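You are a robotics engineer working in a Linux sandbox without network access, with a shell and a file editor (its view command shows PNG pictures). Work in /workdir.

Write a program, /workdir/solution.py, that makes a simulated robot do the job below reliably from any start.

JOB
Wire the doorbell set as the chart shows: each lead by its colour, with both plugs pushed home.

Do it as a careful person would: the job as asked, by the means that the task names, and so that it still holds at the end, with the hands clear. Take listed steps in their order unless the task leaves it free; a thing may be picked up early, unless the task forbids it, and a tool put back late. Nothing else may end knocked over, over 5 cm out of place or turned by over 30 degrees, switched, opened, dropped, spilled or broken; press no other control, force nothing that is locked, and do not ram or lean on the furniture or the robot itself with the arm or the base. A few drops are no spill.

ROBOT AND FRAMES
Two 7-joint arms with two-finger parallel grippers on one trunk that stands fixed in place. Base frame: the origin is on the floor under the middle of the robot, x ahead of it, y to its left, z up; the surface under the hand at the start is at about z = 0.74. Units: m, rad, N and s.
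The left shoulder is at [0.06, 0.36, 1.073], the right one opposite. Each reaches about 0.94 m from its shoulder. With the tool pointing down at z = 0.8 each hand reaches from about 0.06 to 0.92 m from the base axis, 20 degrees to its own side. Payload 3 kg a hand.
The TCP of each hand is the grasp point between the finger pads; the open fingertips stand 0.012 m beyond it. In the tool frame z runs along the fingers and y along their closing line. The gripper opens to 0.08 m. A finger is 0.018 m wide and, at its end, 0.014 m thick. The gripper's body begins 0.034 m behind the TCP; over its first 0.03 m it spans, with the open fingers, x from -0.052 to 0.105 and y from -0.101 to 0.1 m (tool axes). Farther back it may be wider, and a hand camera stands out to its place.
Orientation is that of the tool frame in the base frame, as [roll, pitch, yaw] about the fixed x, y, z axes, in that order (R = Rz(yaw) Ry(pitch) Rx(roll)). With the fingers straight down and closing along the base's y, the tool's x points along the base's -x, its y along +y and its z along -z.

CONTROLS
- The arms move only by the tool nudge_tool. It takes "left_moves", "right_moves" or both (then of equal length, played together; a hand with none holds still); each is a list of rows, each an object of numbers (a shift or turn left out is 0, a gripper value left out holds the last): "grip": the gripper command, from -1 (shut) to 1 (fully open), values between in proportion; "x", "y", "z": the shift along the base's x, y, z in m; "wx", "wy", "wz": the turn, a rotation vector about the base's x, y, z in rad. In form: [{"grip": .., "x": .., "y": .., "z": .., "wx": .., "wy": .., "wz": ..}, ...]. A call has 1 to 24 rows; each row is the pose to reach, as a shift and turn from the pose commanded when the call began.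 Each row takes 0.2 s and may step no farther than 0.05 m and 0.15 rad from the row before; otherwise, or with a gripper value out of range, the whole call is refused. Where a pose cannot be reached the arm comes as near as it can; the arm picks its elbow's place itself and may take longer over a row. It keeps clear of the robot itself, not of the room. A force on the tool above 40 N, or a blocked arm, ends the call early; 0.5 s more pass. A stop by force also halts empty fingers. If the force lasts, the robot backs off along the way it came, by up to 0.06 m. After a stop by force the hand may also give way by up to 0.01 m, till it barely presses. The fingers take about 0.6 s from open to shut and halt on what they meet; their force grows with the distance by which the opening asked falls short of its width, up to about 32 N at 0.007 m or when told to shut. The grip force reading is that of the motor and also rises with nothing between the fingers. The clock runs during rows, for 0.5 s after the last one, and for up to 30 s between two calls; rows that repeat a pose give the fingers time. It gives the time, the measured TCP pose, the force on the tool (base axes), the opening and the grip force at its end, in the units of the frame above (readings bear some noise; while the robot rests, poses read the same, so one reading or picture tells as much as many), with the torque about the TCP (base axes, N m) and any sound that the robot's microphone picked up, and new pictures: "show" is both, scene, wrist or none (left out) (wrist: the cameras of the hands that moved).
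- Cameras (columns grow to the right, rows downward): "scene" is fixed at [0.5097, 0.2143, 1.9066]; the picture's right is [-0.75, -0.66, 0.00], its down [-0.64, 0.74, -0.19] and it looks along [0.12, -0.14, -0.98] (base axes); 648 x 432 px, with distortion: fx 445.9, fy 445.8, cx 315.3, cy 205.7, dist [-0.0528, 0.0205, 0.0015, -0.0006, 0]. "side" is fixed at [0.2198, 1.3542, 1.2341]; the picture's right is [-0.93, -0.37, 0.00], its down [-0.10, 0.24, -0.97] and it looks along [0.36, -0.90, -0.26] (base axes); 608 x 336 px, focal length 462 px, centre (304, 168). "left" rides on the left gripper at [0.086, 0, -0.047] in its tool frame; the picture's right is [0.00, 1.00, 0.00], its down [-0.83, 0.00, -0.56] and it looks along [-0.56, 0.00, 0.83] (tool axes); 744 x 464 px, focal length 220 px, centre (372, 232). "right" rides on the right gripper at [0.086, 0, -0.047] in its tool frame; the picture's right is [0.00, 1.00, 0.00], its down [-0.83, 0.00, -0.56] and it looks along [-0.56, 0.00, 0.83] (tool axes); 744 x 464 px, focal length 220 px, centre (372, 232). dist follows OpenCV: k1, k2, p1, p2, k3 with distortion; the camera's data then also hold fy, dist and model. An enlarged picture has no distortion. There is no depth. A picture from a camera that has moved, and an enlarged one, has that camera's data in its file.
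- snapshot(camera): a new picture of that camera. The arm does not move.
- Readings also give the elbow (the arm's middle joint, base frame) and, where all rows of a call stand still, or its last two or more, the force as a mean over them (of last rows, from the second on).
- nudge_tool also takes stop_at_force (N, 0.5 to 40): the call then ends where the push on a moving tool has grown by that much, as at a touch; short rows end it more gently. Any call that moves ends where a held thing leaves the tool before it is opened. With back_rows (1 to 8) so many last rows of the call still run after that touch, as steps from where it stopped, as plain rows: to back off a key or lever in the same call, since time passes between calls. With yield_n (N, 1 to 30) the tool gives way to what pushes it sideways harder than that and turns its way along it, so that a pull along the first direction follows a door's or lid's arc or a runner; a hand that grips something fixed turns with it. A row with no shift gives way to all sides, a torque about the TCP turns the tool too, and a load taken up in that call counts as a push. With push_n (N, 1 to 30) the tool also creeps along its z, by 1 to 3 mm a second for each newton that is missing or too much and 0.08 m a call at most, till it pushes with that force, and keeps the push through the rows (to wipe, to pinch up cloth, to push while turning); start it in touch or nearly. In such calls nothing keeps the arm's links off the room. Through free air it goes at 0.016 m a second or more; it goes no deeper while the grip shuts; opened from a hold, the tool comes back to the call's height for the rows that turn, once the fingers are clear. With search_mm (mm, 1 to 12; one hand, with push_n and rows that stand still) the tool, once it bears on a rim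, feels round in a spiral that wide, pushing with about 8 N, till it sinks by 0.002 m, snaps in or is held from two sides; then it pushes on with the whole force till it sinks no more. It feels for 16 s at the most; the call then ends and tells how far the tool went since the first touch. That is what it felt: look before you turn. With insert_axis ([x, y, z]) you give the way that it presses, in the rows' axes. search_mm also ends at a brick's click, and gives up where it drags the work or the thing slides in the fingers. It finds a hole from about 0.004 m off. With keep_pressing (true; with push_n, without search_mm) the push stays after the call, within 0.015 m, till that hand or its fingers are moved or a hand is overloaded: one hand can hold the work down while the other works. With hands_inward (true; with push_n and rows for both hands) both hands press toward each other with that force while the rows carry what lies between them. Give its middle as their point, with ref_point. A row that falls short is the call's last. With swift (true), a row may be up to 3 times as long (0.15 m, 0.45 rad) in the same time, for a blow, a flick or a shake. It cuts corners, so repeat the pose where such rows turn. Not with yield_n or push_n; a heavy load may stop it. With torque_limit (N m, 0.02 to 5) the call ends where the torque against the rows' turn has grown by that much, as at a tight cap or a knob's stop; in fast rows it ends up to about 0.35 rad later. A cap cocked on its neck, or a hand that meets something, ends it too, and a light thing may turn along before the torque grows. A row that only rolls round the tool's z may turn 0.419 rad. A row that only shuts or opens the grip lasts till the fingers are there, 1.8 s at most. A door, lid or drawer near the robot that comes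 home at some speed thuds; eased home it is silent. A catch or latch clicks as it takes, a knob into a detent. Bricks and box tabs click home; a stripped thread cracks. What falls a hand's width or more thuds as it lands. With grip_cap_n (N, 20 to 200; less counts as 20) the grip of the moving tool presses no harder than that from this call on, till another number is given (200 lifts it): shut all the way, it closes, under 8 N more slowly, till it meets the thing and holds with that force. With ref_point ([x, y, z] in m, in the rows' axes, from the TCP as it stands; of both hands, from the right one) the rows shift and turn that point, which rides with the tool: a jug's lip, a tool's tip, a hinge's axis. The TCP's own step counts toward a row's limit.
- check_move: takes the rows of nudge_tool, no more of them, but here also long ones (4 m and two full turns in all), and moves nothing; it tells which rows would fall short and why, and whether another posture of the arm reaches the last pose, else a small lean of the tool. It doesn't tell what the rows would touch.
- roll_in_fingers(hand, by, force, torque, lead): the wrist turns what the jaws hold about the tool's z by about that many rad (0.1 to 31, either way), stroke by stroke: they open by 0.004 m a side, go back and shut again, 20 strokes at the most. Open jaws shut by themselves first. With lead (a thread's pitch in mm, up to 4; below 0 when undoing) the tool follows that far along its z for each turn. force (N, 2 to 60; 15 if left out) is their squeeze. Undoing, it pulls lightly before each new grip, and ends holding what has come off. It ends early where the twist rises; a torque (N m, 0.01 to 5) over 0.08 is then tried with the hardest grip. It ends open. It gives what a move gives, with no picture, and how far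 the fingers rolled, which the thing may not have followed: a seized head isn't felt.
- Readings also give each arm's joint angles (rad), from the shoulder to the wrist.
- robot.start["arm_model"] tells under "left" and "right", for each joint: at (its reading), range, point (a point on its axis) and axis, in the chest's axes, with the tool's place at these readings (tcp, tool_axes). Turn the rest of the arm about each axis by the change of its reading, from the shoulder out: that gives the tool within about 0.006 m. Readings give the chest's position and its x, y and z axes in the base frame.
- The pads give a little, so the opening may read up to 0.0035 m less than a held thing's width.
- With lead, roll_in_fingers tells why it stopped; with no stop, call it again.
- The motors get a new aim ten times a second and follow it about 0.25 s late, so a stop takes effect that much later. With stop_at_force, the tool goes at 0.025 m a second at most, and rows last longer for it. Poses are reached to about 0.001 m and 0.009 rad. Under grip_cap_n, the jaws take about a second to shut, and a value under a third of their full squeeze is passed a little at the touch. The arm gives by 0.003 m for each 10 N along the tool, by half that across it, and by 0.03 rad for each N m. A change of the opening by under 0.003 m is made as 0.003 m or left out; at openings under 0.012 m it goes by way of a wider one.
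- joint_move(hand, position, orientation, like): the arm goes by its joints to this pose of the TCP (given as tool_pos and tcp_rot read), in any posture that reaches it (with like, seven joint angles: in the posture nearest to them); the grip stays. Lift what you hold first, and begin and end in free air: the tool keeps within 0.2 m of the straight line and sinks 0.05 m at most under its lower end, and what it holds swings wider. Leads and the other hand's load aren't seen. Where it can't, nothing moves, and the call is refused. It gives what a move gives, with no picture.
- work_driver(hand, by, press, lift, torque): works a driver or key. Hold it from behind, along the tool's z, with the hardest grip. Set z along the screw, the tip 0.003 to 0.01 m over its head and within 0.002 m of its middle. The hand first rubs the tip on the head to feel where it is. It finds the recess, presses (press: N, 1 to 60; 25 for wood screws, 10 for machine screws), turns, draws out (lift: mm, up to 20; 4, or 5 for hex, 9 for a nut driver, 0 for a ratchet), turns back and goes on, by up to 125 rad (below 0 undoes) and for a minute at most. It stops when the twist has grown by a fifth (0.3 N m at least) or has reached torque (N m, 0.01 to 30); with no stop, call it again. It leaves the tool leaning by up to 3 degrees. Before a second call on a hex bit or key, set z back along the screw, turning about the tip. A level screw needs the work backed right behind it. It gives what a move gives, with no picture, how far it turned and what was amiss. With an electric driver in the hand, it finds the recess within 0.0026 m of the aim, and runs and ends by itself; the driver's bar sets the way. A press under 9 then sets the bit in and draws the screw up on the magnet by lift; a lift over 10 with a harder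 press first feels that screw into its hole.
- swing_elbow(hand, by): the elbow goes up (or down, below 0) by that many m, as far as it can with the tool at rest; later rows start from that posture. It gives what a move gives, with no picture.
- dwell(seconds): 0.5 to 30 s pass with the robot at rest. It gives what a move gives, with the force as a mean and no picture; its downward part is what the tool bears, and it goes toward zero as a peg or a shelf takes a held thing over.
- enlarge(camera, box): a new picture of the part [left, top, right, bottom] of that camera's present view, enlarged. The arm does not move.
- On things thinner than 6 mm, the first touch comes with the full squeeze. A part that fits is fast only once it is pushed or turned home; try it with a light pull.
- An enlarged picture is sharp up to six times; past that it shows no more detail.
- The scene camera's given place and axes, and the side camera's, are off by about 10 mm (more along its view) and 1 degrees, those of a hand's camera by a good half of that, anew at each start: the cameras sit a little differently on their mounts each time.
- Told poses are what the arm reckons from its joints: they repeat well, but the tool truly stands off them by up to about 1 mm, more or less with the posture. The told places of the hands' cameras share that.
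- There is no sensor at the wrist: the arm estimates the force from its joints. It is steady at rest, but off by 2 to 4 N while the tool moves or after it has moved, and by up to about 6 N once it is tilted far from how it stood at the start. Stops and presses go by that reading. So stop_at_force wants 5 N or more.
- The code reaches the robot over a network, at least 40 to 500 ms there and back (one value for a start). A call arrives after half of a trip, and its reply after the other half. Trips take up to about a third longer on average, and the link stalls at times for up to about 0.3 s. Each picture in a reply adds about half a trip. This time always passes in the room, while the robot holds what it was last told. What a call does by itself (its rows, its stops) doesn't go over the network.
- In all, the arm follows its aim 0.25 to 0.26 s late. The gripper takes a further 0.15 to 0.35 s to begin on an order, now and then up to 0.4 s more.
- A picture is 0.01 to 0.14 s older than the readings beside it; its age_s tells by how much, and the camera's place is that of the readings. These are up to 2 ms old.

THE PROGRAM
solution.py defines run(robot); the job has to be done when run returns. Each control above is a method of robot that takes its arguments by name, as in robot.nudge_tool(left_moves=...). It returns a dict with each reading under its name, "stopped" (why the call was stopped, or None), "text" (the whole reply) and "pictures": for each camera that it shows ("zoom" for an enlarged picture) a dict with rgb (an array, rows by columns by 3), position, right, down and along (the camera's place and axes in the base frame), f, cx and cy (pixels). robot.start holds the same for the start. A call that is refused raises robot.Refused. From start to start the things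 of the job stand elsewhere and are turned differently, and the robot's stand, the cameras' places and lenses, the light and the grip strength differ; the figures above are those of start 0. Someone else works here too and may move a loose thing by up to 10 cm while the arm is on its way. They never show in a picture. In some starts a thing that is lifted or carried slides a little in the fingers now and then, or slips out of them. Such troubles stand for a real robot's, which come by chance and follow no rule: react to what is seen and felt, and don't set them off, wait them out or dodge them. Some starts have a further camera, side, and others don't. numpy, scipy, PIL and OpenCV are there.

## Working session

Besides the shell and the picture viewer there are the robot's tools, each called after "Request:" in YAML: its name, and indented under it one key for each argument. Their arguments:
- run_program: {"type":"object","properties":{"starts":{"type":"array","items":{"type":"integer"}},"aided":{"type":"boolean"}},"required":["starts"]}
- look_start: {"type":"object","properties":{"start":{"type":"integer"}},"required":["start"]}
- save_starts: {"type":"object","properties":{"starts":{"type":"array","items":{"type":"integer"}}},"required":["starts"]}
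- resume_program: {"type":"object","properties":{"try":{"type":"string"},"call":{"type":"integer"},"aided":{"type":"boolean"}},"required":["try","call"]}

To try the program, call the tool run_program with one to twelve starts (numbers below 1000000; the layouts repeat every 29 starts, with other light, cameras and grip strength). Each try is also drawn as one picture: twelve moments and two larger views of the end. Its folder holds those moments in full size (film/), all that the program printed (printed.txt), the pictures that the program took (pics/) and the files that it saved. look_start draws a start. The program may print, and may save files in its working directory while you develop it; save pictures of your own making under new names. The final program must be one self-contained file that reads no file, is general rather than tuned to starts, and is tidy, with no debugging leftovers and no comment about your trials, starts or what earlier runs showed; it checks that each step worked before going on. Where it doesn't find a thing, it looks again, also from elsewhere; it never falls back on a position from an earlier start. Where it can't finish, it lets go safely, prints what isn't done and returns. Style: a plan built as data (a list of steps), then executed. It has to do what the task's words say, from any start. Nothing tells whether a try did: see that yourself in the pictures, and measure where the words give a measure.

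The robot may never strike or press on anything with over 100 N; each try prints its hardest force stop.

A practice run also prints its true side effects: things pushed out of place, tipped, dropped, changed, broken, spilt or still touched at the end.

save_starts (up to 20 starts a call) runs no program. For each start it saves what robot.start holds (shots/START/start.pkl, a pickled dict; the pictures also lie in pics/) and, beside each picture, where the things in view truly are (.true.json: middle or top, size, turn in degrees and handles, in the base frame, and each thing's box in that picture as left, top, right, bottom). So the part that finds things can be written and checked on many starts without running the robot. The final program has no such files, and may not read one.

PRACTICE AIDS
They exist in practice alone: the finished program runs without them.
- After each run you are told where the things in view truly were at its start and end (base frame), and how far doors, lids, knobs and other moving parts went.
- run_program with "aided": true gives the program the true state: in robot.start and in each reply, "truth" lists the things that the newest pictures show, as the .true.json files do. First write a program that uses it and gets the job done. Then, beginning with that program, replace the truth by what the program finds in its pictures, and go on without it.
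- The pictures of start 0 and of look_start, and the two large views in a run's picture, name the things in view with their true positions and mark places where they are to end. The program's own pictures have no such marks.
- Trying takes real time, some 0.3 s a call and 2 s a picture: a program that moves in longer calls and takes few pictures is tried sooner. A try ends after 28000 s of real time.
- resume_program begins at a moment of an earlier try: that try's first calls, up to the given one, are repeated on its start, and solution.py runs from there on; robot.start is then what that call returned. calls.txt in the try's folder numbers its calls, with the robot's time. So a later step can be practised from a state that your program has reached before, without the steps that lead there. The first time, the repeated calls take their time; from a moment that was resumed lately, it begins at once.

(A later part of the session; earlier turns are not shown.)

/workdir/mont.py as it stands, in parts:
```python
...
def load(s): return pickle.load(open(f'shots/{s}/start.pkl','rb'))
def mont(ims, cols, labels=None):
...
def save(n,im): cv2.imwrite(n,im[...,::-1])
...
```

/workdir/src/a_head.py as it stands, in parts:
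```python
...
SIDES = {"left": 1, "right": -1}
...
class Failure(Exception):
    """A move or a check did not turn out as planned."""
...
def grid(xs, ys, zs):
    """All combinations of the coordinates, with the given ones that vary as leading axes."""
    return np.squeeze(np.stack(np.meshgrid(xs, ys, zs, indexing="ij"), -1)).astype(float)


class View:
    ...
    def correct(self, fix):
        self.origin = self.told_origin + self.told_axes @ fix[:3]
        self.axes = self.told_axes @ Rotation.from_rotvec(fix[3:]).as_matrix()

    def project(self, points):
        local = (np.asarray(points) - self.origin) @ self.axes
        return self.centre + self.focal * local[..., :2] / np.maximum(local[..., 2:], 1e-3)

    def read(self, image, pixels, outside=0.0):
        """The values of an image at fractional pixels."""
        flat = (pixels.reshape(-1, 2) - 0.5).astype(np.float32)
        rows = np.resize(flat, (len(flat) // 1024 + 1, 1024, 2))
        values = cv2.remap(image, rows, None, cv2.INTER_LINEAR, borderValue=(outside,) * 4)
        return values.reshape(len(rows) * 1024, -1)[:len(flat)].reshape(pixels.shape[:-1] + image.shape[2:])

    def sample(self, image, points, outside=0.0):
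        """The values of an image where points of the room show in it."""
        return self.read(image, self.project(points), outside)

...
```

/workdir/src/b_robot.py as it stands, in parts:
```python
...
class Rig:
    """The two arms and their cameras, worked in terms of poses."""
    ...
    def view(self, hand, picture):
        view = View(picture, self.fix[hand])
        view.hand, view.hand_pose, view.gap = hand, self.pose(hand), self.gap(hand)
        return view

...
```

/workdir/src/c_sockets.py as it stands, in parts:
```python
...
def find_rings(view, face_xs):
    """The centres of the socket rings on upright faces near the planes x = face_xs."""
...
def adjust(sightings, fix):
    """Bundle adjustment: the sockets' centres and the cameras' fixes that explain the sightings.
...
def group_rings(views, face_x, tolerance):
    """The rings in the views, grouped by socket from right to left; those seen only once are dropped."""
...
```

```bash
cd /workdir && cat src/c_sockets.py src/dev_rec.py src/x_collect.py; cat g.py mont.py m.py
```

```text
# ---------------------------------------------------------------- sockets and camera calibration

def brassiness(view):
    return view.rgb @ np.array([0.5, 0.7, -0.4], np.float32)


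def fit_ring(view, brass, centre):
    """The centre of the ring near `centre`, its distance judged by its size, or None if it is no ring."""
    angles = np.linspace(0, 2 * np.pi, 48, endpoint=False)
    spokes = np.column_stack([0 * angles, np.cos(angles), np.sin(angles)])
    design = np.column_stack([spokes[:, 1:], np.ones(len(angles))])
    radii = np.arange(0.006, 0.0145, 0.0002)
    for _ in range(3):
        profiles = view.sample(brass, centre + spokes[:, None] * radii[:, None])
        fall = -ndimage.gaussian_filter1d(profiles, 2, axis=1, order=1)
        weight = np.maximum(fall - 0.5 * fall.max(1, keepdims=True), 0) + 1e-9
        edge = weight @ radii / weight.sum(1)
        good = np.ones(len(edge), bool)
        for _ in range(4):
            circle = np.linalg.lstsq(design[good], edge[good], rcond=None)[0]
            error = np.abs(design @ circle - edge)
            good = error < max(0.0003, 2 * np.median(error))
        centre = view.origin + (centre + (0, *circle[:2]) - view.origin) * RING_RADIUS / circle[2]
    return centre if np.percentile(error, 85) < 0.0005 else None


def find_rings(view, face_xs):
    """The centres of the socket rings on upright faces near the planes x = face_xs."""
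    radius = np.hypot(*np.mgrid[-14:15, -14:15]) * 0.001
    template = cv2.GaussianBlur(((radius < RING_RADIUS) & (radius > 0.003)).astype(np.float32), (0, 0), 1.0)
    brass, height, rings = brassiness(view), TABLE_Z + SOCKET_HEIGHT, []
    for x in face_xs:
        plane = grid(x, np.arange(-0.7, 0.7, 0.001), height + np.arange(-0.045, 0.045, 0.001))
        match = cv2.matchTemplate(view.sample(brass, plane), template, cv2.TM_CCOEFF_NORMED)
        for i, j in zip(*np.nonzero((match == ndimage.maximum_filter(match, 15)) & (match > 0.72))):
            ring = fit_ring(view, brass, plane[i + 14, j + 14])
            if ring is not None and abs(ring[2] - height) < 0.03:
                if all(abs(ring[1] - other[1]) > 0.02 for other in rings):
                    rings.append(ring)
    return rings


def adjust(sightings, fix):
    """Bundle adjustment: the sockets' centres and the cameras' fixes that explain the sightings.

    A sighting is a view and the pixel of a ring in it; `sightings` has a list of them for each socket.
    Returns the centres, the fixes and, for each sighting, its error in pixels.
    """
    hands = list(fix)
    flat = [(index, view, pixel) for index, group in enumerate(sightings) for view, pixel, _ in group]
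    socket = np.array([index for index, _, _ in flat])
    camera = np.array([hands.index(view.hand) for _, view, _ in flat])
    origins = np.array([view.told_origin for _, view, _ in flat])
    axes = np.array([view.told_axes for _, view, _ in flat])
    focal = np.array([[view.focal] for _, view, _ in flat])
    seen = np.array([pixel - view.centre for _, view, pixel in flat])

    def errors(unknown):
        fixes, centres = unknown[:12].reshape(2, 6)[camera], unknown[12:].reshape(-1, 3)[socket]
        local = np.einsum("nij,ni->nj", axes, centres - origins) - fixes[:, :3]
        local = Rotation.from_rotvec(-fixes[:, 3:]).apply(local)
        return np.append(focal * local[:, :2] / local[:, 2:] - seen, unknown[:12] * 10)

    guess = [np.median([ring for _, _, ring in group], axis=0) for group in sightings]
    start = np.concatenate([fix[hand] for hand in hands] + guess)
    best = least_squares(errors, start, x_scale=0.001, loss="soft_l1", f_scale=0.3)
    error = np.linalg.norm(best.fun[:-12].reshape(-1, 2), axis=1)
    return best.x[12:].reshape(-1, 3), dict(zip(hands, best.x[:12].reshape(2, 6))), error


def group_rings(views, face_x, tolerance):
    """The rings in the views, grouped by socket from right to left; those seen only once are dropped."""
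    found = [(view, view.project(ring), ring) for view in views
             for ring in find_rings(view, [face_x]) if abs(ring[0] - face_x) < 2 * tolerance]
    found.sort(key=lambda sighting: sighting[2][1])
    groups = []
    for sighting in found:
        if not groups or sighting[2][1] - np.median([ring[1] for _, _, ring in groups[-1]]) > tolerance:
            groups.append([])
        groups[-1].append(sighting)
    return [group for group in groups if len(group) > 1]


def find_sockets(rig):
    """Look at the row of sockets from several poses and calibrate both cameras on them.

    Returns the sockets' centres, from right to left, and the views.
    """
    for x, y, z in ((0.52, 0.2, 0.92), (0.58, 0.3, 0.92), (0.46, 0.25, 0.95)):
        views = rig.look_from({hand: (x, side * y, z, 0, 0.5) for hand, side in SIDES.items()}, opening=OPENING)
        rings = np.array([ring for view in views for ring in find_rings(view, np.arange(0.6, 0.95, 0.02))])
        if len(rings) >= 6:
            break
    else:
        raise Failure("the sockets were not found")
    face_x = np.median(rings[:, 0])
    along = rings[np.abs(rings[:, 0] - face_x) < 0.03, 1]
    middle_y = (along.min() + along.max()) / 2

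    rounds = [[(-0.13, 0.20, 0.88, 0.0, 0.8), (-0.12, 0.19, 0.87, 0.6, 0.4), (-0.11, 0.20, 0.87, 0.0, 0.2),
               (-0.11, 0.28, 0.87, -0.6, 0.4), (-0.12, 0.30, 0.87, 0.0, 0.5)],
              [(-0.16, 0.35, 0.86, 0.3, 0.5), (-0.16, 0.17, 0.86, -0.3, 0.5)],
              [(-0.10, 0.24, 0.88, 0.2, 0.4), (-0.20, 0.22, 0.86, 0.0, 0.3)]]
    for poses in rounds:
        for x, y, z, yaw, pitch in poses:
            views += rig.look_from({hand: (face_x + x, middle_y + side * y, z, side * yaw, pitch)
                                    for hand, side in SIDES.items()})
        for tolerance in (0.025, 0.008):
            groups = group_rings(views, face_x, tolerance)
            if not groups:
                raise Failure("the sockets were not found again")
            sockets, rig.fix, error = adjust(groups, rig.fix)
            face_x = np.median(sockets[:, 0])
            for view in views:
                view.correct(rig.fix[view.hand])
        if len(sockets) == SOCKET_COUNT and np.percentile(error, 90) < 1.0:
            return sockets, views
    raise Failure(f"{len(sockets)} sockets were found instead of {SOCKET_COUNT}")



class _Rec:
    def __init__(s, robot):
        import pickle
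        s._r = robot; s.start = robot.start; s.Refused = robot.Refused; s.log = [('start', {}, s._strip(robot.start))]
    @staticmethod
    def _strip(rep):
        rep = dict(rep)
        rep['pictures'] = {c: {k: v for k, v in p.items() if k != 'rgb'} for c, p in rep.get('pictures', {}).items()}
        return rep
    def __getattr__(s, name):
        def call(**kw):
            rep = getattr(s._r, name)(**kw)
            s.log.append((name, kw, s._strip(rep)))
            return rep
        return call
    def save(s):
        import pickle
        pickle.dump(s.log, open('log.pkl', 'wb'))

def run(robot):
    import pickle
    np.set_printoptions(precision=4, suppress=True, linewidth=200)
    rec=_Rec(robot)
    try:
        rig=Rig(rec)
        S,views=find_sockets(rig)
        print(S.T); print(rig.fix)
        X=S[:,0].mean(); Y=S[:,1].mean()
        pickle.dump((S,rig.fix),open('cal.pkl','wb'))
        rig.look_from({h:(X-0.13,Y+s*0.2,0.97,0,0.85) for h,s in SIDES.items()})
        rig.close_up('left',(X+0.22,Y,0.87),2.0)
        rig.look_from({h:(X-0.082,Y+s*0.22,0.94,0,-0.3) for h,s in SIDES.items()})
        truth=[t for t in rig.reply['truth'] if 'plug' in t['name']]
        for hand,cols in (('left',('white','blue')),('right',('red','green'))):
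            o='right' if hand=='left' else 'left'; s=SIDES[hand]
            rig.move({o:[(0.42,Y-s*0.42,1.05,0,0)]})
            for c in cols:
                P=np.array(min([t['centre'] for t in truth if t['name']==c+' plug'],key=lambda p:p[0]))
                yaw=-s*1.3
                rig.move({hand:[(P[0],P[1]-s*0.04,0.89,yaw,0.0)]})
                rig.close_up(hand,P,2.5)
                rig.move({hand:[(P[0],P[1],0.86,yaw,0.33)]})
                rig.close_up(hand,P,2.5)
            rig.move({hand:[(P[0],P[1],0.95,yaw,0.33)]})
    finally:
        rec.save()
import json, numpy as np, cv2
def pic(path):
    d=json.load(open(path+'.json')); d={k:(np.array(v) if isinstance(v,list) else v) for k,v in d.items()}
    d['rgb']=cv2.imread(path+'.png')[...,::-1].copy(); return d
def ray(c,u,v):
    r=c['along']+(u-c['cx'])/c['f']*c['right']+(v-c['cy'])/c['f']*c['down']; return r/np.linalg.norm(r)
def tri(obs):
    A=np.zeros((3,3));b=np.zeros(3)
    for c,u,v in obs:
        r=ray(c,u,v);M=np.eye(3)-np.outer(r,r);A+=M;b+=M@c['position']
    return np.linalg.solve(A,b)
def onp(c,u,v,ax,val):
    r=ray(c,u,v);return c['position']+r*(val-c['position'][ax])/r[ax]
def project(c,P):
    d=P-c['position']; z=d@c['along']; x=d@c['right']/z; y=d@c['down']/z
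    if 'dist' in c:
        k1,k2,p1,p2,k3=c['dist']; r2=x*x+y*y; g=1+k1*r2+k2*r2*r2+k3*r2**3
        x,y=x*g+2*p1*x*y+p2*(r2+2*x*x), y*g+p1*(r2+2*y*y)+2*p2*x*y
    return np.stack([c['f']*x+c['cx'],c.get('fy',c['f'])*y+c['cy']],-1), z
def ortho(c,z=0.745,x0=1.0,x1=0.35,y0=0.6,y1=-0.6,res=0.002):
    X,Y=np.meshgrid(np.arange(x0,x1,-res),np.arange(y0,y1,-res),indexing='ij')
    uv,d=project(c,np.stack([X,Y,np.full_like(X,z)],-1))
    uv[d<0]=-10
    return cv2.remap(c['rgb'],uv[...,0].astype('f4')-0.5,uv[...,1].astype('f4')-0.5,cv2.INTER_LINEAR)
import sys, cv2, numpy as np, pickle
def load(s): return pickle.load(open(f'shots/{s}/start.pkl','rb'))
def mont(ims, cols, labels=None):
    h=max(i.shape[0] for i in ims); w=max(i.shape[1] for i in ims)
    rows=(len(ims)+cols-1)//cols
    out=np.zeros((rows*h,cols*w,3),np.uint8)
    for k,i in enumerate(ims):
        i=i.copy()
        if labels: cv2.putText(i,str(labels[k]),(5,22),0,0.8,(255,0,255),2)
        out[k//cols*h:k//cols*h+i.shape[0],k%cols*w:k%cols*w+i.shape[1]]=i
    return out
def save(n,im): cv2.imwrite(n,im[...,::-1])
if __name__=='__main__':
    for a in range(0,30,9):
        ss=list(range(a,min(a+9,40)))
        save(f'view/scene{a}.png',mont([load(s)['pictures']['scene']['rgb'] for s in ss],3,ss))
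import sys, cv2, numpy as np
from mont import mont
fs=sys.argv[3:]
ims=[cv2.imread(f) for f in fs]
cv2.imwrite(sys.argv[1], mont(ims,int(sys.argv[2]),[f.split('/')[-1][:-4] for f in fs]))
```

```bash
cd /workdir && ls runs/007_start0 runs/007_start0/pics && cat > rp.py <<'EOF'
"""offline replay helpers"""
import pickle, glob, os, re, json, numpy as np, cv2
def load_run(d):
    log=pickle.load(open(d+'/log.pkl','rb'))
    files=sorted(glob.glob(d+'/pics/*.png'))
    byc={}
    for f in files:
        c=re.match(r'\d+_(.*)\.png',os.path.basename(f)).group(1)
        byc.setdefault(c,[]).append(f)
    return log,byc
if __name__=='__main__':
    import sys
    log,byc=load_run(sys.argv[1])
    for n,k,r in log: print(n, list(r['pictures']), r.get('time_s'))
    print(byc)
EOF
python3 rp.py runs/007_start0
```

```text
runs/007_start0:
calls.txt
film
film.png
log.pkl
pics
printed.txt
solution.py

runs/007_start0/pics:
000_left.json
000_left.png
000_right.json
000_right.png
000_scene.json
000_scene.png
000_side.json
000_side.png
001_left.json
001_left.png
001_right.json
001_right.png
002_left.json
002_left.png
002_right.json
002_right.png
004_left.json
004_left.png
004_right.json
004_right.png
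005_left.json
005_left.png
005_right.json
005_right.png
006_left.json
006_left.png
006_right.json
006_right.png
008_left.json
008_left.png
008_right.json
008_right.png
009_left.json
009_left.png
009_right.json
009_right.png
011_left.json
011_left.png
011_right.json
011_right.png
012_left.json
012_left.png
012_right.json
012_right.png
014_left.json
014_left.png
014_right.json
014_right.png
start ['scene', 'right', 'left', 'side'] 0.0
nudge_tool ['right', 'left'] 2.4
nudge_tool ['right', 'left'] 6.7
nudge_tool ['right', 'left'] 9.1
nudge_tool ['right', 'left'] 11.3
nudge_tool ['right', 'left'] 13.5
nudge_tool ['right', 'left'] 15.7
nudge_tool ['right', 'left'] 18.9
nudge_tool ['right', 'left'] 21.1
nudge_tool ['right', 'left'] 25.2
nudge_tool ['right', 'left'] 26.8
{'left': ['runs/007_start0/pics/000_left.png', 'runs/007_start0/pics/001_left.png', 'runs/007_start0/pics/002_left.png', 'runs/007_start0/pics/004_left.png', 'runs/007_start0/pics/005_left.png', 'runs/007_start0/pics/006_left.png', 'runs/007_start0/pics/008_left.png', 'runs/007_start0/pics/009_left.png', 'runs/007_start0/pics/011_left.png', 'runs/007_start0/pics/012_left.png', 'runs/007_start0/pics/014_left.png'], 'right': ['runs/007_start0/pics/000_right.png', 'runs/007_start0/pics/001_right.png', 'runs/007_start0/pics/002_right.png', 'runs/007_start0/pics/004_right.png', 'runs/007_start0/pics/005_right.png', 'runs/007_start0/pics/006_right.png', 'runs/007_start0/pics/008_right.png', 'runs/007_start0/pics/009_right.png', 'runs/007_start0/pics/011_right.png', 'runs/007_start0/pics/012_right.png', 'runs/007_start0/pics/014_right.png'], 'scene': ['runs/007_start0/pics/000_scene.png'], 'side': ['runs/007_start0/pics/000_side.png']}
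```

```bash
cd /workdir && cat > rp.py <<'EOF'
"""offline replay helpers"""
import pickle, glob, os, re, json, numpy as np, cv2
def load_run(d):
    log=pickle.load(open(d+'/log.pkl','rb'))
    files=sorted(glob.glob(d+'/pics/*.png'))
    byc={}
    for f in files:
        c=re.match(r'\d+_(.*)\.png',os.path.basename(f)).group(1)
        byc.setdefault(c,[]).append(f)
    for n,k,r in log:
        for c,p in r['pictures'].items():
            p['file']=byc[c].pop(0)
    return log
def fill(r):
    r=dict(r); r['pictures']={c:dict(p,rgb=cv2.imread(p['file'])[...,::-1].copy()) for c,p in r['pictures'].items()}
    return r
class Refused(Exception): pass
class End(Exception): pass
class Replay:
    """plays back a log; calls are assumed to come in the same order"""
    Refused=Refused
    def __init__(s,d):
        s.log=load_run(d); s.i=1; s.start=fill(s.log[0][2])
    def __getattr__(s,name):
        def call(**kw):
            if s.i>=len(s.log): raise End()
            n,k,r=s.log[s.i]; s.i+=1
            assert n==name,(n,name,s.i)
            return fill(r)
        return call
def src(*names):
    g={}
    for n in names: exec(compile(open('src/'+n+'.py').read(),'src/'+n+'.py','exec'),g)
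    return g
EOF
cat > t5.py <<'EOF'
from rp import *
import sys
np.set_printoptions(precision=4, suppress=True, linewidth=200)
G=src('a_head','b_robot','c_sockets'); globals().update(G)
d=sys.argv[1]
r=Replay(d); rig=Rig(r)
views=[]
for n,k,rep in r.log[1:]:
    rig.reply=fill(rep)
    for h,p in rig.reply['pictures'].items():
        if h in SIDES: views.append(rig.view(h,p))
rings = np.array([ring for view in views[:2] for ring in find_rings(view, np.arange(0.6, 0.95, 0.02))])
print(rings.T)
fx=np.median(rings[:,0])
for v in views[:12]:
    R=np.array(find_rings(v,[fx])); print(v.hand); print(R.T)
print([ (t['name'],t.get('centre')) for t in r.start.get('truth',[]) if 'plug' not in t['name']])
EOF
python3 t5.py runs/007_start0
```

```text
[[ 0.6107  0.6319  0.6319  0.6319  0.6955  0.7947  0.7941  0.7918  0.7912  0.7918  0.7875  0.7379  0.7803  0.8015  0.8015  0.8439  0.8651  0.9287  0.6106  0.653   0.779   0.788   0.7789  0.7761
   0.7788  0.7836  0.7835  0.7827]
 [ 0.2356  0.2748  0.3045  0.3321  0.3692 -0.3951 -0.2502 -0.052   0.0055  0.0641  0.2006  0.4338  0.4964  0.5176  0.5377  0.6077  0.6469  0.7264  0.623   0.7056 -0.3973 -0.2667 -0.1173 -0.0588
  -0.0045  0.05    0.1881  0.3297]
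 [ 0.7652  0.7641  0.7599  0.7599  0.761   0.7589  0.7591  0.7597  0.7599  0.7595  0.7613  0.7588  0.7652  0.7928  0.7493  0.7525  0.7843  0.7641  0.7843  0.7642  0.7705  0.7673  0.772   0.7733
   0.7725  0.7709  0.7716  0.7728]]
right
[[ 0.7949  0.7941  0.7921  0.792   0.7922  0.7879  0.7889  0.8048  0.8048]
 [-0.3952 -0.2502 -0.0519  0.006   0.0644  0.201   0.3473  0.5165  0.5419]
 [ 0.7588  0.7591  0.7596  0.7595  0.7593  0.7611  0.7606  0.7832  0.7928]]
left
[[ 0.7791  0.7879  0.7788  0.7762  0.7793  0.784   0.7835  0.7827]
 [-0.3975 -0.2666 -0.1173 -0.059  -0.0047  0.0498  0.1881  0.3297]
 [ 0.7704  0.7673  0.772   0.7732  0.7723  0.7707  0.7716  0.7728]]
right
[[ 0.7921  0.7892  0.7879  0.7881  0.7895  0.7857  0.7965]
 [-0.3996 -0.2531 -0.0556  0.0022  0.0614  0.1982  0.3088]
 [ 0.7641  0.7647  0.7645  0.7643  0.7635  0.7644  0.7757]]
left
[[ 0.7792  0.781   0.7812  0.7813  0.7815]
 [-0.0639 -0.0091  0.0483  0.1875  0.3303]
 [ 0.7697  0.7694  0.7696  0.7704  0.7712]]
right
[[ 0.788   0.7885  0.7874  0.7855  0.785   0.7859  0.7952]
 [-0.4014 -0.2586 -0.1175 -0.0595 -0.0019  0.0565  0.1077]
 [ 0.7594  0.7595  0.7607  0.762   0.7625  0.7622  0.7697]]
left
[[0.7833 0.7817]
 [0.1879 0.3302]
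 [0.7701 0.7718]]
right
[[ 0.7907  0.7883  0.7883  0.7862  0.7864  0.787   0.7844]
 [-0.3994 -0.253  -0.112  -0.0546  0.0033  0.0623  0.2007]
 [ 0.7574  0.759   0.7592  0.7606  0.7606  0.7601  0.762 ]]
left
[[ 0.7825  0.7809  0.7826  0.7836  0.7828]
 [-0.068  -0.0083  0.0473  0.1863  0.3295]
 [ 0.7694  0.7706  0.77    0.7699  0.7713]]
right
[[ 0.7892  0.7874  0.7875  0.7836  0.7808]
 [-0.3907 -0.2457 -0.0462  0.007   0.06  ]
 [ 0.7619  0.7623  0.7614  0.7635  0.7649]]
left
[[0.7817 0.7814 0.7945]
 [0.185  0.3282 0.5682]
 [0.7707 0.7716 0.7666]]
right
[[ 0.789   0.7874  0.786   0.7886  0.7883  0.7868  0.7962]
 [-0.3935 -0.2496 -0.1105 -0.0509  0.0071  0.0639  0.2279]
 [ 0.7625  0.7631  0.7635  0.7624  0.7626  0.7631  0.7671]]
left
[[ 0.7809  0.7803  0.7814  0.7817]
 [-0.011   0.0476  0.1855  0.3283]
 [ 0.7695  0.7701  0.7705  0.7713]]
[('green lead', [0.745, -0.171, 0.767]), ('white lead', [0.639, 0.138, 0.743]), ('blue lead', [0.775, 0.352, 0.744]), ('red lead', [0.587, -0.32, 0.743])]
```

```bash
cd /workdir && cat > t6.py <<'EOF'
from rp import *
from mont import mont, save
import sys
np.set_printoptions(precision=3, suppress=True, linewidth=200)
G=src('a_head','b_robot','c_sockets'); globals().update(G)
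ims=[];labs=[]
for d in sys.argv[1:]:
  r=Replay(d); rig=Rig(r)
  views=[]
  for n,k,rep in r.log[1:]:
    rig.reply=fill(rep)
    for h,p in rig.reply['pictures'].items():
        if h in SIDES: views.append(rig.view(h,p))
  for v in views[:2]:
    for ring in find_rings(v, np.arange(0.6, 0.95, 0.02)):
        pl=ring+grid(0,-np.arange(-0.02,0.02,0.0004),-np.arange(-0.02,0.02,0.0004)).transpose(1,0,2)
        ims.append(v.sample(v.rgb,pl).astype(np.uint8)); labs.append('')
save('view/r.png',mont(ims,14,labs))
EOF
python3 t6.py runs/007_start{0,3,4,8,16,20,23}
```

```text
(no output)
```

View /workdir/view/r.png

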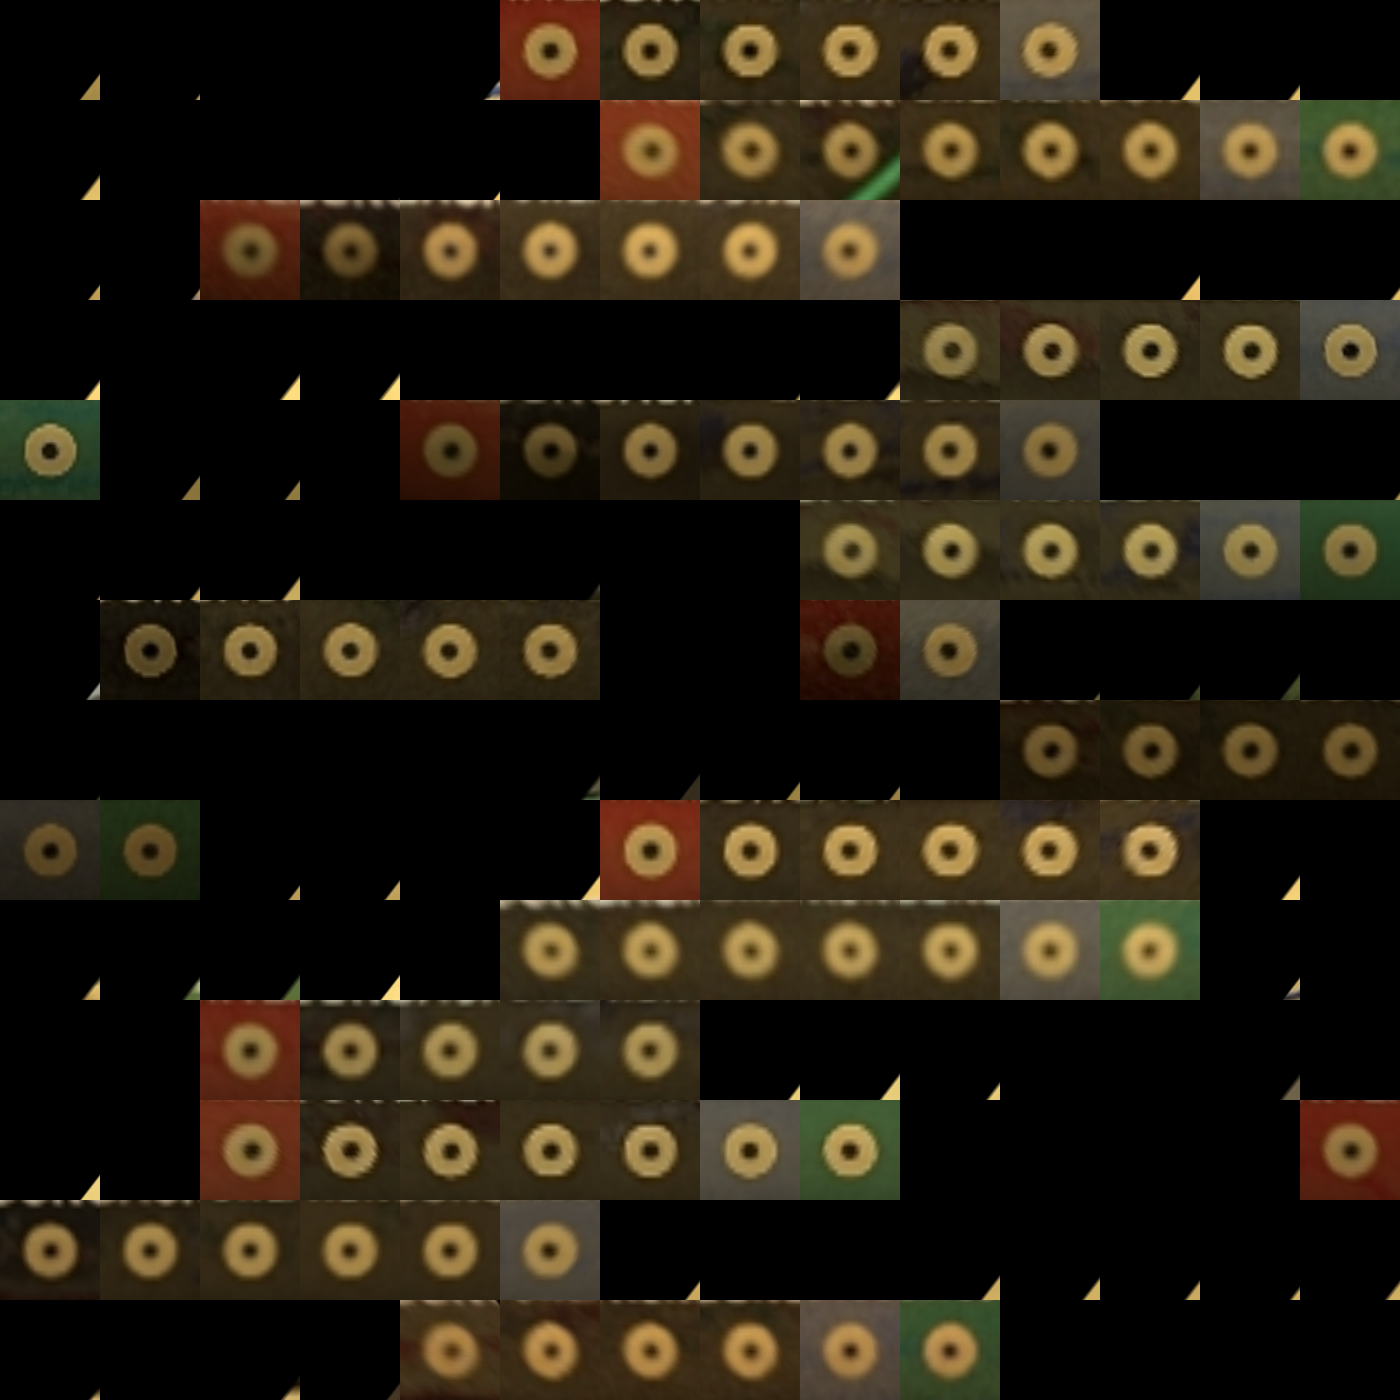

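```bash
cd /workdir && python3 - <<'EOF'
s=open('src/c_sockets.py').read()
s=s.replace("""        profiles = view.sample(brass, centre + spokes[:, None] * radii[:, None])
        fall =""","""        profiles = view.sample(brass, centre + spokes[:, None] * radii[:, None])
        if profiles.min() <= 0 or np.median(profiles[:, 0]) < 1.15 * np.median(profiles[:, -1]):
            return None
        fall =""")
open('src/c_sockets.py','w').write(s)
EOF
cat > t7.py <<'EOF'
from rp import *
import sys,time
np.set_printoptions(precision=4, suppress=True, linewidth=200)
G=src('a_head','b_robot','c_sockets'); globals().update(G)
for d in sys.argv[1:]:
  r=Replay(d); rig=Rig(r)
  views=[]
  for n,k,rep in r.log[1:]:
    rig.reply=fill(rep)
    for h,p in rig.reply['pictures'].items():
        if h in SIDES: views.append(rig.view(h,p))
  t=time.time()
  rings = np.array([ring for view in views[:2] for ring in find_rings(view, np.arange(0.6, 0.95, 0.02))])
  fx=np.median(rings[:,0]); views=views[:12]
  print(d,len(rings),fx,rings[:,1].min(),rings[:,1].max())
  for tol in (0.025,0.008):
    groups=group_rings(views,fx,tol)
    S,rig.fix,err=adjust(groups,rig.fix)
    fx=np.median(S[:,0])
    for v in views: v.correct(rig.fix[v.hand])
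  print(' ',[len(g) for g in groups],np.percentile(err,[50,90,100]),round(time.time()-t,1))
  print('  x',S[:,0]-fx,fx); print('  z',S[:,2]); print('  y',S[:,1]-S[:,1].mean())
EOF
python3 t7.py runs/007_start*
```

```text
runs/007_start0 15 0.7874936671730495 -0.3973194872581356 0.3490287175286702
  [6, 7, 4, 8, 5, 5, 4, 6, 6, 3, 6] [0.2841 0.5552 0.7263] 4.1
  x [-0.0008 -0.0008 -0.0006  0.      0.0004 -0.0007  0.0017 -0.0013  0.0022  0.0008  0.0019] 0.7776299168258568
  z [0.7682 0.7688 0.7693 0.7691 0.7691 0.77   0.7685 0.7704 0.7685 0.7696 0.7689]
  y [-0.3895 -0.2496 -0.1138 -0.0578 -0.0022 -0.0021  0.0524  0.0531  0.1887  0.1916  0.3291]
runs/007_start15 14 0.68449731478164 -0.4941002322902286 0.2413350448561532
  [4, 6, 7, 9, 9, 8, 8, 7] [0.2022 0.372  0.6925] 2.4
  x [-0.0009 -0.0009 -0.0004 -0.      0.      0.0002  0.0006  0.0011] 0.678447068266051
  z [0.7701 0.7705 0.7705 0.7705 0.7706 0.7706 0.7707 0.7706]
  y [-0.3599 -0.2198 -0.0842 -0.0282  0.0278  0.0839  0.2199  0.3605]
runs/007_start16 14 0.7876972898728782 -0.2899347928710334 0.42542183353707086
  [5, 5, 9, 5, 4, 4, 5, 5, 5, 6, 6] [0.1425 0.3291 0.4303] 2.5
  x [ 0.0004 -0.0001 -0.0002 -0.     -0.0002  0.0001  0.0001 -0.0001  0.      0.0002  0.0005] 0.7780699117073623
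  z [0.7692 0.7695 0.7696 0.7696 0.7698 0.7696 0.7696 0.7697 0.7697 0.7697 0.7697]
  y [-0.3676 -0.2271 -0.0914 -0.0356 -0.0354  0.02    0.0206  0.0764  0.0765  0.2119  0.3518]
runs/007_start20 14 0.7984031049244519 -0.3617521930357862 0.38958733347791086
  [6, 6, 3, 6, 3, 6, 6, 5, 6, 3, 7] [0.2058 0.5985 1.1177] 2.5
  x [ 0.0011  0.0003 -0.0001  0.     -0.0002 -0.0002 -0.0001 -0.0003  0.0001  0.0002  0.0003] 0.7777655116803183
  z [0.7677 0.7684 0.7695 0.769  0.7696 0.7694 0.7697 0.7698 0.7699 0.7702 0.7702]
  y [-0.3703 -0.2298 -0.0939 -0.0939 -0.0377 -0.0381  0.0178  0.0746  0.2104  0.2103  0.3506]
runs/007_start23 14 0.7363433285428802 -0.48713253912004045 0.24893272080603707
  [5, 7, 6, 9, 10, 9, 7, 2, 6] [0.2389 0.4524 0.6525] 2.6
  x [-0.0005 -0.0008 -0.0005  0.      0.0001  0.0001  0.0007 -0.0012  0.0017] 0.7267527297129218
  z [0.77   0.7703 0.7702 0.77   0.77   0.77   0.7696 0.7708 0.7688]
  y [-0.3842 -0.2439 -0.1082 -0.0521  0.0039  0.0601  0.1953  0.1941  0.335 ]
runs/007_start3 14 0.6803584987819209 -0.4926858445513236 0.23734406474538827
  [5, 6, 3, 6, 5, 5, 5, 5, 7, 3, 8, 7] [0.2605 0.5151 1.4569] 2.7
  x [-0.0013 -0.0006  0.0003 -0.0003  0.0015 -0.0006  0.0028 -0.0003  0.0026 -0.0005  0.001   0.0012] 0.6778814848995673
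  z [0.7715 0.7711 0.7713 0.7708 0.7705 0.7708 0.7696 0.7705 0.7695 0.7706 0.7701 0.7698]
  y [-0.3607 -0.221  -0.0811 -0.0849 -0.0273 -0.0289  0.027   0.0273  0.0834  0.0831  0.2212  0.3618]
runs/007_start4 14 0.6928854412446632 -0.5008456367417463 0.23977507746599194
  [6, 6, 6, 3, 6, 5, 6, 5, 5, 6, 3, 6] [0.1249 0.496  0.6305] 2.3
  x [ 0.0006 -0.0006 -0.0012  0.0015 -0.0016  0.0018 -0.0016  0.0018 -0.0015  0.0017 -0.0037  0.0015] 0.6778161720410083
  z [0.7687 0.7692 0.7693 0.7699 0.7694 0.7696 0.7694 0.7695 0.7692 0.7694 0.7703 0.7694]
  y [-0.3848 -0.244  -0.1081 -0.0545 -0.0523  0.0012  0.0036  0.0575  0.0601  0.1939  0.1931  0.3344]
runs/007_start8 14 0.6856402194561946 -0.4436260598827604 0.30583451794430194
  [6, 6, 3, 6, 4, 6, 5, 5, 6, 4, 6, 6] [0.1433 0.4841 1.1146] 2.4
  x [ 0.0001 -0.     -0.0003 -0.0005 -0.     -0.0006  0.0003 -0.0001  0.0003  0.0003  0.0003  0.    ] 0.6788987868143168
  z [0.7715 0.7711 0.7716 0.7708 0.7713 0.7707 0.771  0.7703 0.7709 0.7699 0.7705 0.7703]
  y [-0.36   -0.2192 -0.0851 -0.0827 -0.0294 -0.0266  0.0261  0.0302  0.0823  0.0872  0.2185  0.3587]
```

```bash
cd /workdir && python3 - <<'EOF'
s=open('src/c_sockets.py').read()
s=s.replace("""        for tolerance in (0.025, 0.008):
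            groups = group_rings(views, face_x, tolerance)
""","""        by_hand = [[view for view in views if view.hand == hand] for hand in SIDES]
        for batches, tolerance in ((by_hand, 0.025), ([views], 0.012)):
            groups = [group for batch in batches for group in group_rings(batch, face_x, tolerance)]
""")
open('src/c_sockets.py','w').write(s)
s=open('t7.py').read()
s=s.replace("""  for tol in (0.025,0.008):
    groups=group_rings(views,fx,tol)
""","""  by_hand = [[view for view in views if view.hand == hand] for hand in SIDES]
  for batches, tolerance in ((by_hand, 0.025), ([views], 0.012)):
    groups = [group for batch in batches for group in group_rings(batch, fx, tolerance)]
""").replace("  print('  x'","  print(rig.fix)\n  print('  x'")
open('t7.py','w').write(s)
EOF
python3 t7.py runs/007_start*
```

```text
runs/007_start0 15 0.7874936671730495 -0.3973194872581356 0.3490287175286702
  [6, 7, 4, 9, 10, 7, 4, 6, 3, 6] [0.331  0.6482 0.8382] 2.7
{'left': array([ 0.0011, -0.0009,  0.0025,  0.008 ,  0.0007, -0.0026]), 'right': array([ 0.0019, -0.0005, -0.0053, -0.0052, -0.0074,  0.0052])}
  x [-0.0014 -0.0011 -0.0007 -0.0003 -0.      0.0003  0.      0.002   0.0002  0.0018] 0.7776953465895311
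  z [0.7681 0.7687 0.7691 0.7691 0.7692 0.7692 0.7693 0.7688 0.7697 0.7693]
  y [-0.3898 -0.25   -0.1143 -0.0583 -0.0024  0.0536  0.0539  0.1886  0.1896  0.3291]
runs/007_start15 14 0.68449731478164 -0.4941002322902286 0.2413350448561532
  [4, 6, 7, 9, 9, 9, 9, 7] [0.2089 0.3737 0.6254] 2.3
{'left': array([ 0.0004, -0.0028, -0.0077,  0.0057,  0.0027,  0.0091]), 'right': array([-0.0013, -0.0044,  0.0085,  0.0081,  0.0072, -0.0059])}
  x [-0.0009 -0.0009 -0.0004 -0.      0.      0.0002  0.0006  0.001 ] 0.6784412147909293
  z [0.7701 0.7705 0.7706 0.7706 0.7706 0.7706 0.7706 0.7706]
  y [-0.36   -0.2198 -0.0842 -0.0282  0.0278  0.084   0.2199  0.3604]
runs/007_start16 14 0.7876972898728782 -0.2899347928710334 0.42542183353707086
  [6, 7, 9, 10, 7, 2, 6, 4, 6, 6] [0.1395 0.3531 0.4346] 2.3
{'left': array([-0.0005,  0.0007, -0.017 , -0.0104,  0.0132,  0.0031]), 'right': array([-0.001 , -0.0029,  0.0061, -0.002 , -0.0059,  0.0009])}
  x [ 0.0001 -0.0002 -0.0001 -0.0001 -0.0001  0.0005 -0.0001  0.0006  0.0002  0.0005] 0.7780890206282931
  z [0.7694 0.7696 0.7695 0.7696 0.7697 0.7696 0.7697 0.7694 0.7697 0.7697]
  y [-0.3712 -0.2309 -0.0951 -0.0393  0.0166  0.017   0.0728  0.0733  0.2083  0.3483]
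runs/007_start20 14 0.7984031049244519 -0.3617521930357862 0.38958733347791086
  [6, 7, 3, 6, 9, 6, 6, 7, 2, 7] [0.2142 0.5426 0.974 ] 2.2
{'left': array([ 0.0033, -0.0007, -0.0082,  0.0048, -0.0023, -0.0048]), 'right': array([ 0.0004,  0.0025, -0.011 ,  0.0021,  0.0082, -0.0011])}
  x [ 0.0009 -0.0001 -0.      0.      0.0001 -0.0001 -0.0001  0.0002 -0.0021  0.0002] 0.7777672990708359
  z [0.768  0.7688 0.7693 0.7691 0.7693 0.7697 0.7694 0.7693 0.7718 0.7696]
  y [-0.3738 -0.2333 -0.0972 -0.0973 -0.0413  0.0145  0.0709  0.2069  0.2034  0.3471]
runs/007_start23 14 0.7363433285428802 -0.48713253912004045 0.24893272080603707
  [5, 7, 6, 9, 10, 9, 9, 6] [0.2573 0.4913 0.6683] 2.3
{'left': array([-0.0064,  0.0005,  0.0012, -0.0049, -0.0031,  0.0012]), 'right': array([-0.0051, -0.006 , -0.0043,  0.0036, -0.0075, -0.0004])}
  x [-0.0005 -0.0009 -0.0005 -0.      0.      0.0001  0.      0.0017] 0.726785652124653
  z [0.7701 0.7704 0.7703 0.7702 0.7702 0.7701 0.7702 0.7691]
  y [-0.3599 -0.2196 -0.084  -0.0279  0.0281  0.0843  0.2199  0.3591]
runs/007_start3 14 0.6803584987819209 -0.4926858445513236 0.23734406474538827
  [6, 6, 9, 9, 10, 10, 8, 7] [0.26   0.6983 2.0492] 2.1
{'left': array([ 0.0014, -0.0002,  0.0056, -0.0058, -0.0036, -0.0085]), 'right': array([ 0.0022,  0.0007, -0.0028,  0.0109, -0.0049, -0.0199])}
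  x [-0.0019 -0.001  -0.0001 -0.0001  0.0001  0.0001  0.0003  0.0009] 0.6782639351908913
  z [0.772  0.7715 0.771  0.7709 0.7707 0.7707 0.7707 0.7702]
  y [-0.3601 -0.2205 -0.0843 -0.0283  0.0278  0.0838  0.2204  0.3611]
runs/007_start4 14 0.6928854412446632 -0.5008456367417463 0.23977507746599194
  [6, 6, 7, 9, 7, 4, 7, 3, 7, 2, 7] [0.252  0.5397 1.0076] 2.1
{'left': array([ 0.0062,  0.002 , -0.0054,  0.0043, -0.0018,  0.0032]), 'right': array([ 0.0063, -0.0012, -0.0108,  0.003 , -0.0092, -0.0125])}
  x [-0.0008 -0.001  -0.0007 -0.0005  0.      0.0003  0.0002  0.0008  0.0009 -0.0017  0.0012] 0.6779478000262279
  z [0.7704 0.7704 0.7701 0.77   0.7696 0.7695 0.7696 0.7692 0.7691 0.7703 0.769 ]
  y [-0.3899 -0.2497 -0.114  -0.058  -0.0024 -0.0013  0.0536  0.0553  0.1892  0.1879  0.3294]
runs/007_start8 14 0.6856402194561946 -0.4436260598827604 0.30583451794430194
  [6, 6, 5, 4, 4, 6, 5, 5, 6, 5, 6, 6] [0.1329 0.5547 1.1164] 2.1
{'left': array([-0.002 , -0.0056,  0.003 ,  0.0108, -0.0037, -0.0077]), 'right': array([-0.0026,  0.005 ,  0.0031,  0.0018,  0.006 , -0.0077])}
  x [-0.     -0.     -0.0016  0.0001 -0.0001 -0.0006  0.0003  0.      0.0004  0.0003  0.0002 -0.    ] 0.67893436384447
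  z [0.772  0.7716 0.7719 0.7711 0.771  0.7711 0.7706 0.7707 0.7705 0.7703 0.7702 0.77  ]
  y [-0.36   -0.2194 -0.0832 -0.0826 -0.0295 -0.0269  0.0259  0.0299  0.0821  0.0868  0.2184  0.3586]
```

```bash
cd /workdir && cat > t8.py <<'EOF'
from rp import *
import sys,time
np.set_printoptions(precision=4, suppress=True, linewidth=200)
G=src('a_head','b_robot','c_sockets'); globals().update(G)
def group_rings(views, face_x, tolerance, slant):
    found=[]
    for view in views:
        for ring in find_rings(view,[face_x]):
            ray=ring-view.origin
            if abs(ring[0]-face_x)<0.03 and abs(ray[1])<slant*ray[0]:
                found.append((view,view.project(ring),view.origin+ray*(face_x-view.origin[0])/ray[0]))
    found.sort(key=lambda s:s[2][1])
    groups=[]
    for s in found:
        if not groups or s[2][1]-groups[-1][-1][2][1]>tolerance: groups.append([])
        groups[-1].append(s)
    return [g for g in groups if len(g)>1]
for d in sys.argv[1:]:
  r=Replay(d); rig=Rig(r)
  views=[]
  for n,k,rep in r.log[1:]:
    rig.reply=fill(rep)
    for h,p in rig.reply['pictures'].items():
        if h in SIDES: views.append(rig.view(h,p))
  t=time.time()
  rings = np.array([ring for view in views[:2] for ring in find_rings(view, np.arange(0.6, 0.95, 0.02))])
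  fx=np.median(rings[:,0]); views=views[:12]
  print(d,len(rings),fx,rings[:,1].min(),rings[:,1].max())
  by_hand = [[view for view in views if view.hand == hand] for hand in SIDES]
  for batches, tolerance,slant in ((by_hand, 0.02,1.2), ([views], 0.015,2.0)):
    groups = [group for batch in batches for group in group_rings(batch, fx, tolerance,slant)]
    S,rig.fix,err=adjust(groups,rig.fix)
    fx=np.median(S[:,0])
    for v in views: v.correct(rig.fix[v.hand])
    print(' ',[len(g) for g in groups],np.percentile(err,[50,90,100]),round(time.time()-t,1), np.array([np.ptp([s[2][1] for s in g]) for g in groups]).max().round(4))
  print('  x',S[:,0]-fx,fx); print('  z',S[:,2]); print('  y',S[:,1]-S[:,1].mean())
EOF
python3 t8.py runs/007_start*
```

```text
runs/007_start0 15 0.7874936671730495 -0.3973194872581356 0.3490287175286702
  [3, 6, 6, 3, 6, 3, 6, 5, 4] [0.1701 0.4954 0.944 ] 1.7 0.0133
  [6, 7, 4, 9, 10, 11, 9, 7] [0.3441 0.6671 1.0703] 2.3 0.004
  x [-0.0017 -0.0012 -0.0006 -0.0001  0.0001  0.0004  0.0008  0.002 ] 0.7776839656037681
  z [0.7682 0.7687 0.7689 0.7689 0.769  0.769  0.7693 0.7692]
  y [-0.3594 -0.2197 -0.0841 -0.0281  0.0278  0.084   0.2198  0.3597]
runs/007_start15 14 0.68449731478164 -0.4941002322902286 0.2413350448561532
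  [3, 5, 6, 2, 6, 6, 6, 5, 3] [0.1205 0.2759 0.3833] 1.4 0.0079
  [4, 6, 7, 9, 9, 8, 9, 7] [0.2164 0.3567 0.6844] 1.9 0.0035
  x [-0.0009 -0.0009 -0.0004 -0.      0.      0.0002  0.0005  0.001 ] 0.6784232482428747
  z [0.7701 0.7705 0.7705 0.7705 0.7706 0.7706 0.7705 0.7705]
  y [-0.36   -0.2199 -0.0842 -0.0282  0.0278  0.0839  0.2199  0.3605]
runs/007_start16 14 0.7876972898728782 -0.2899347928710334 0.42542183353707086
  [3, 5, 6, 6, 5, 6, 6, 5, 3, 2] [0.1187 0.309  0.3767] 1.6 0.0145
  [6, 7, 9, 10, 9, 10, 7, 6] [0.1534 0.3778 0.448 ] 2.1 0.0012
  x [ 0.0001 -0.0002 -0.0001 -0.0001 -0.      0.      0.0001  0.0005] 0.7781075002031288
  z [0.7693 0.7695 0.7695 0.7696 0.7696 0.7696 0.7696 0.7696]
  y [-0.36   -0.2196 -0.0838 -0.0279  0.0279  0.084   0.2197  0.3596]
runs/007_start20 14 0.7984031049244519 -0.3617521930357862 0.38958733347791086
  [4, 6, 6, 4, 6, 6, 5, 4] [0.1891 0.4503 0.5738] 1.6 0.0269
  [7, 7, 9, 9, 6, 7, 9, 7] [0.2208 0.6278 1.0917] 2.1 0.0019
  x [ 0.0003 -0.      0.      0.     -0.0002 -0.0001 -0.      0.0001] 0.7779069320799727
  z [0.7686 0.7689 0.7693 0.7694 0.7698 0.7698 0.7701 0.7704]
  y [-0.3605 -0.2201 -0.084  -0.028   0.0278  0.0843  0.2202  0.3603]
runs/007_start23 14 0.7363433285428802 -0.48713253912004045 0.24893272080603707
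  [3, 6, 6, 3, 6, 6, 6, 5, 4] [0.1164 0.2409 0.3411] 1.4 0.0174
  [5, 7, 6, 9, 10, 9, 9, 7] [0.268  0.4778 0.7108] 1.9 0.004
  x [-0.001  -0.001  -0.0006 -0.      0.      0.0001  0.0004  0.001 ] 0.7269518320348367
  z [0.7702 0.7704 0.7703 0.7701 0.7701 0.77   0.77   0.7696]
  y [-0.3599 -0.2196 -0.0841 -0.028   0.028   0.0841  0.2199  0.3595]
runs/007_start3 14 0.6803584987819209 -0.4926858445513236 0.23734406474538827
  [2, 4, 6, 6, 5, 6, 6, 5, 4, 3] [0.1943 0.3033 1.294 ] 1.1 0.0052
  [5, 6, 9, 9, 10, 10, 8, 7] [0.2875 0.7138 2.0523] 1.5 0.0077
  x [-0.0019 -0.001  -0.0001 -0.0001  0.0001  0.0001  0.0003  0.0009] 0.6782675932909393
  z [0.772  0.7715 0.7709 0.7708 0.7707 0.7706 0.7706 0.7701]
  y [-0.3601 -0.2205 -0.0843 -0.0283  0.0278  0.0838  0.2204  0.3611]
runs/007_start4 14 0.6928854412446632 -0.5008456367417463 0.23977507746599194
  [3, 6, 6, 4, 6, 6, 5, 5, 3] [0.1166 0.3629 0.6301] 1.0 0.0223
  [6, 6, 7, 9, 10, 10, 9, 7] [0.2859 0.7837 1.0935] 1.3 0.0064
  x [-0.0003 -0.0005 -0.0005 -0.0001  0.0001  0.0003  0.0005  0.0017] 0.6774669813014387
  z [0.7702 0.7703 0.7703 0.7702 0.77   0.7699 0.7698 0.7692]
  y [-0.3596 -0.2195 -0.0839 -0.028   0.0278  0.084   0.2197  0.3595]
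runs/007_start8 14 0.6856402194561946 -0.4436260598827604 0.30583451794430194
  [3, 4, 6, 6, 5, 6, 5, 5, 3, 2] [0.1379 0.4852 0.832 ] 1.0 0.0094
  [6, 6, 9, 10, 10, 10, 7, 7] [0.2718 0.8252 1.209 ] 1.3 0.0088
  x [-0.0015 -0.0001  0.0002  0.0002  0.0002  0.0001 -0.0001 -0.0004] 0.6789740360046702
  z [0.7731 0.772  0.7715 0.7713 0.7713 0.7711 0.7707 0.7705]
  y [-0.3598 -0.2203 -0.084  -0.0279  0.0281  0.0841  0.2201  0.3597]
```

```bash
cd /workdir && python3 - <<'EOF'
s=open('src/c_sockets.py').read()
a=s.index('def group_rings'); b=s.index('def find_sockets')
s=s[:a]+'''def group_rings(views, face_x, slant):
    """The rings seen at no more than a slant, by socket from right to left; those seen once are dropped."""
    rays = [(view, ring - view.origin) for view in views for ring in find_rings(view, [face_x])]
    rays = [(view, ray) for view, ray in rays if abs(ray[1]) < slant * ray[0]]
    if not rays:
        raise Failure("the sockets were not found again")
    face_x = np.median([view.origin[0] + ray[0] for view, ray in rays])
    rings = [(view, view.origin + ray * (face_x - view.origin[0]) / ray[0]) for view, ray in rays]
    groups = []
    for view, ring in sorted(rings, key=lambda sighting: sighting[1][1]):
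        if not groups or ring[1] - groups[-1][-1][2][1] > 0.018:
            groups.append([])
        groups[-1].append((view, view.project(ring), ring))
    return [group for group in groups if len(group) > 1]


'''+s[b:]
s=s.replace("""        for batches, tolerance in ((by_hand, 0.025), ([views], 0.012)):
            groups = [group for batch in batches for group in group_rings(batch, face_x, tolerance)]
            if not groups:
                raise Failure("the sockets were not found again")
""","""        for batches, slant in ((by_hand, 1.2), ([views], 2.0)):
            groups = [group for batch in batches for group in group_rings(batch, face_x, slant)]
""").replace("np.percentile(error, 90) < 1.0","np.percentile(error, 80) < 1.2")
open('src/c_sockets.py','w').write(s)
EOF
cat src/a_head.py src/b_robot.py src/c_sockets.py src/dev_rec.py src/x_collect.py > solution.py
python3 - <<'EOF'
import json,glob,numpy as np
for s in range(0,40,3):
    t=json.load(open(f'/workdir/shots/{s}/pics/000_scene.true.json'))
    t=t if isinstance(t,list) else t.get('things',t)
    print(s,[round(x['centre'][2],4) for x in t if 'plug' in x['name']])
EOF
```

```text
0 [0.747, 0.747, 0.747, 0.747, 0.748, 0.747, 0.747, 0.747]
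3 [0.748, 0.748, 0.747, 0.747, 0.747, 0.747, 0.747, 0.747]
6 [0.747, 0.747, 0.747, 0.747, 0.747, 0.747, 0.747, 0.747]
9 [0.747, 0.747, 0.747, 0.748, 0.747, 0.747, 0.747, 0.747]
12 [0.747, 0.747, 0.747, 0.747, 0.747, 0.747, 0.747, 0.747]
15 [0.747, 0.747, 0.747, 0.747, 0.747, 0.747, 0.747, 0.747]
18 [0.747, 0.747, 0.747, 0.747, 0.747, 0.747, 0.748, 0.747]
21 [0.747, 0.747, 0.747, 0.747, 0.747, 0.747, 0.747, 0.747]
24 [0.747, 0.747, 0.747, 0.747, 0.747, 0.747, 0.747, 0.747]
27 [0.747, 0.747, 0.747, 0.747, 0.747, 0.747, 0.747, 0.747]
30 [0.747, 0.747, 0.747, 0.747, 0.747, 0.747, 0.747, 0.747]
33 [0.747, 0.747, 0.747, 0.747, 0.747, 0.747, 0.747, 0.747]
36 [0.747, 0.747, 0.747, 0.747, 0.748, 0.748, 0.747, 0.747]
39 [0.747, 0.747, 0.747, 0.747, 0.747, 0.747, 0.748, 0.747]
```

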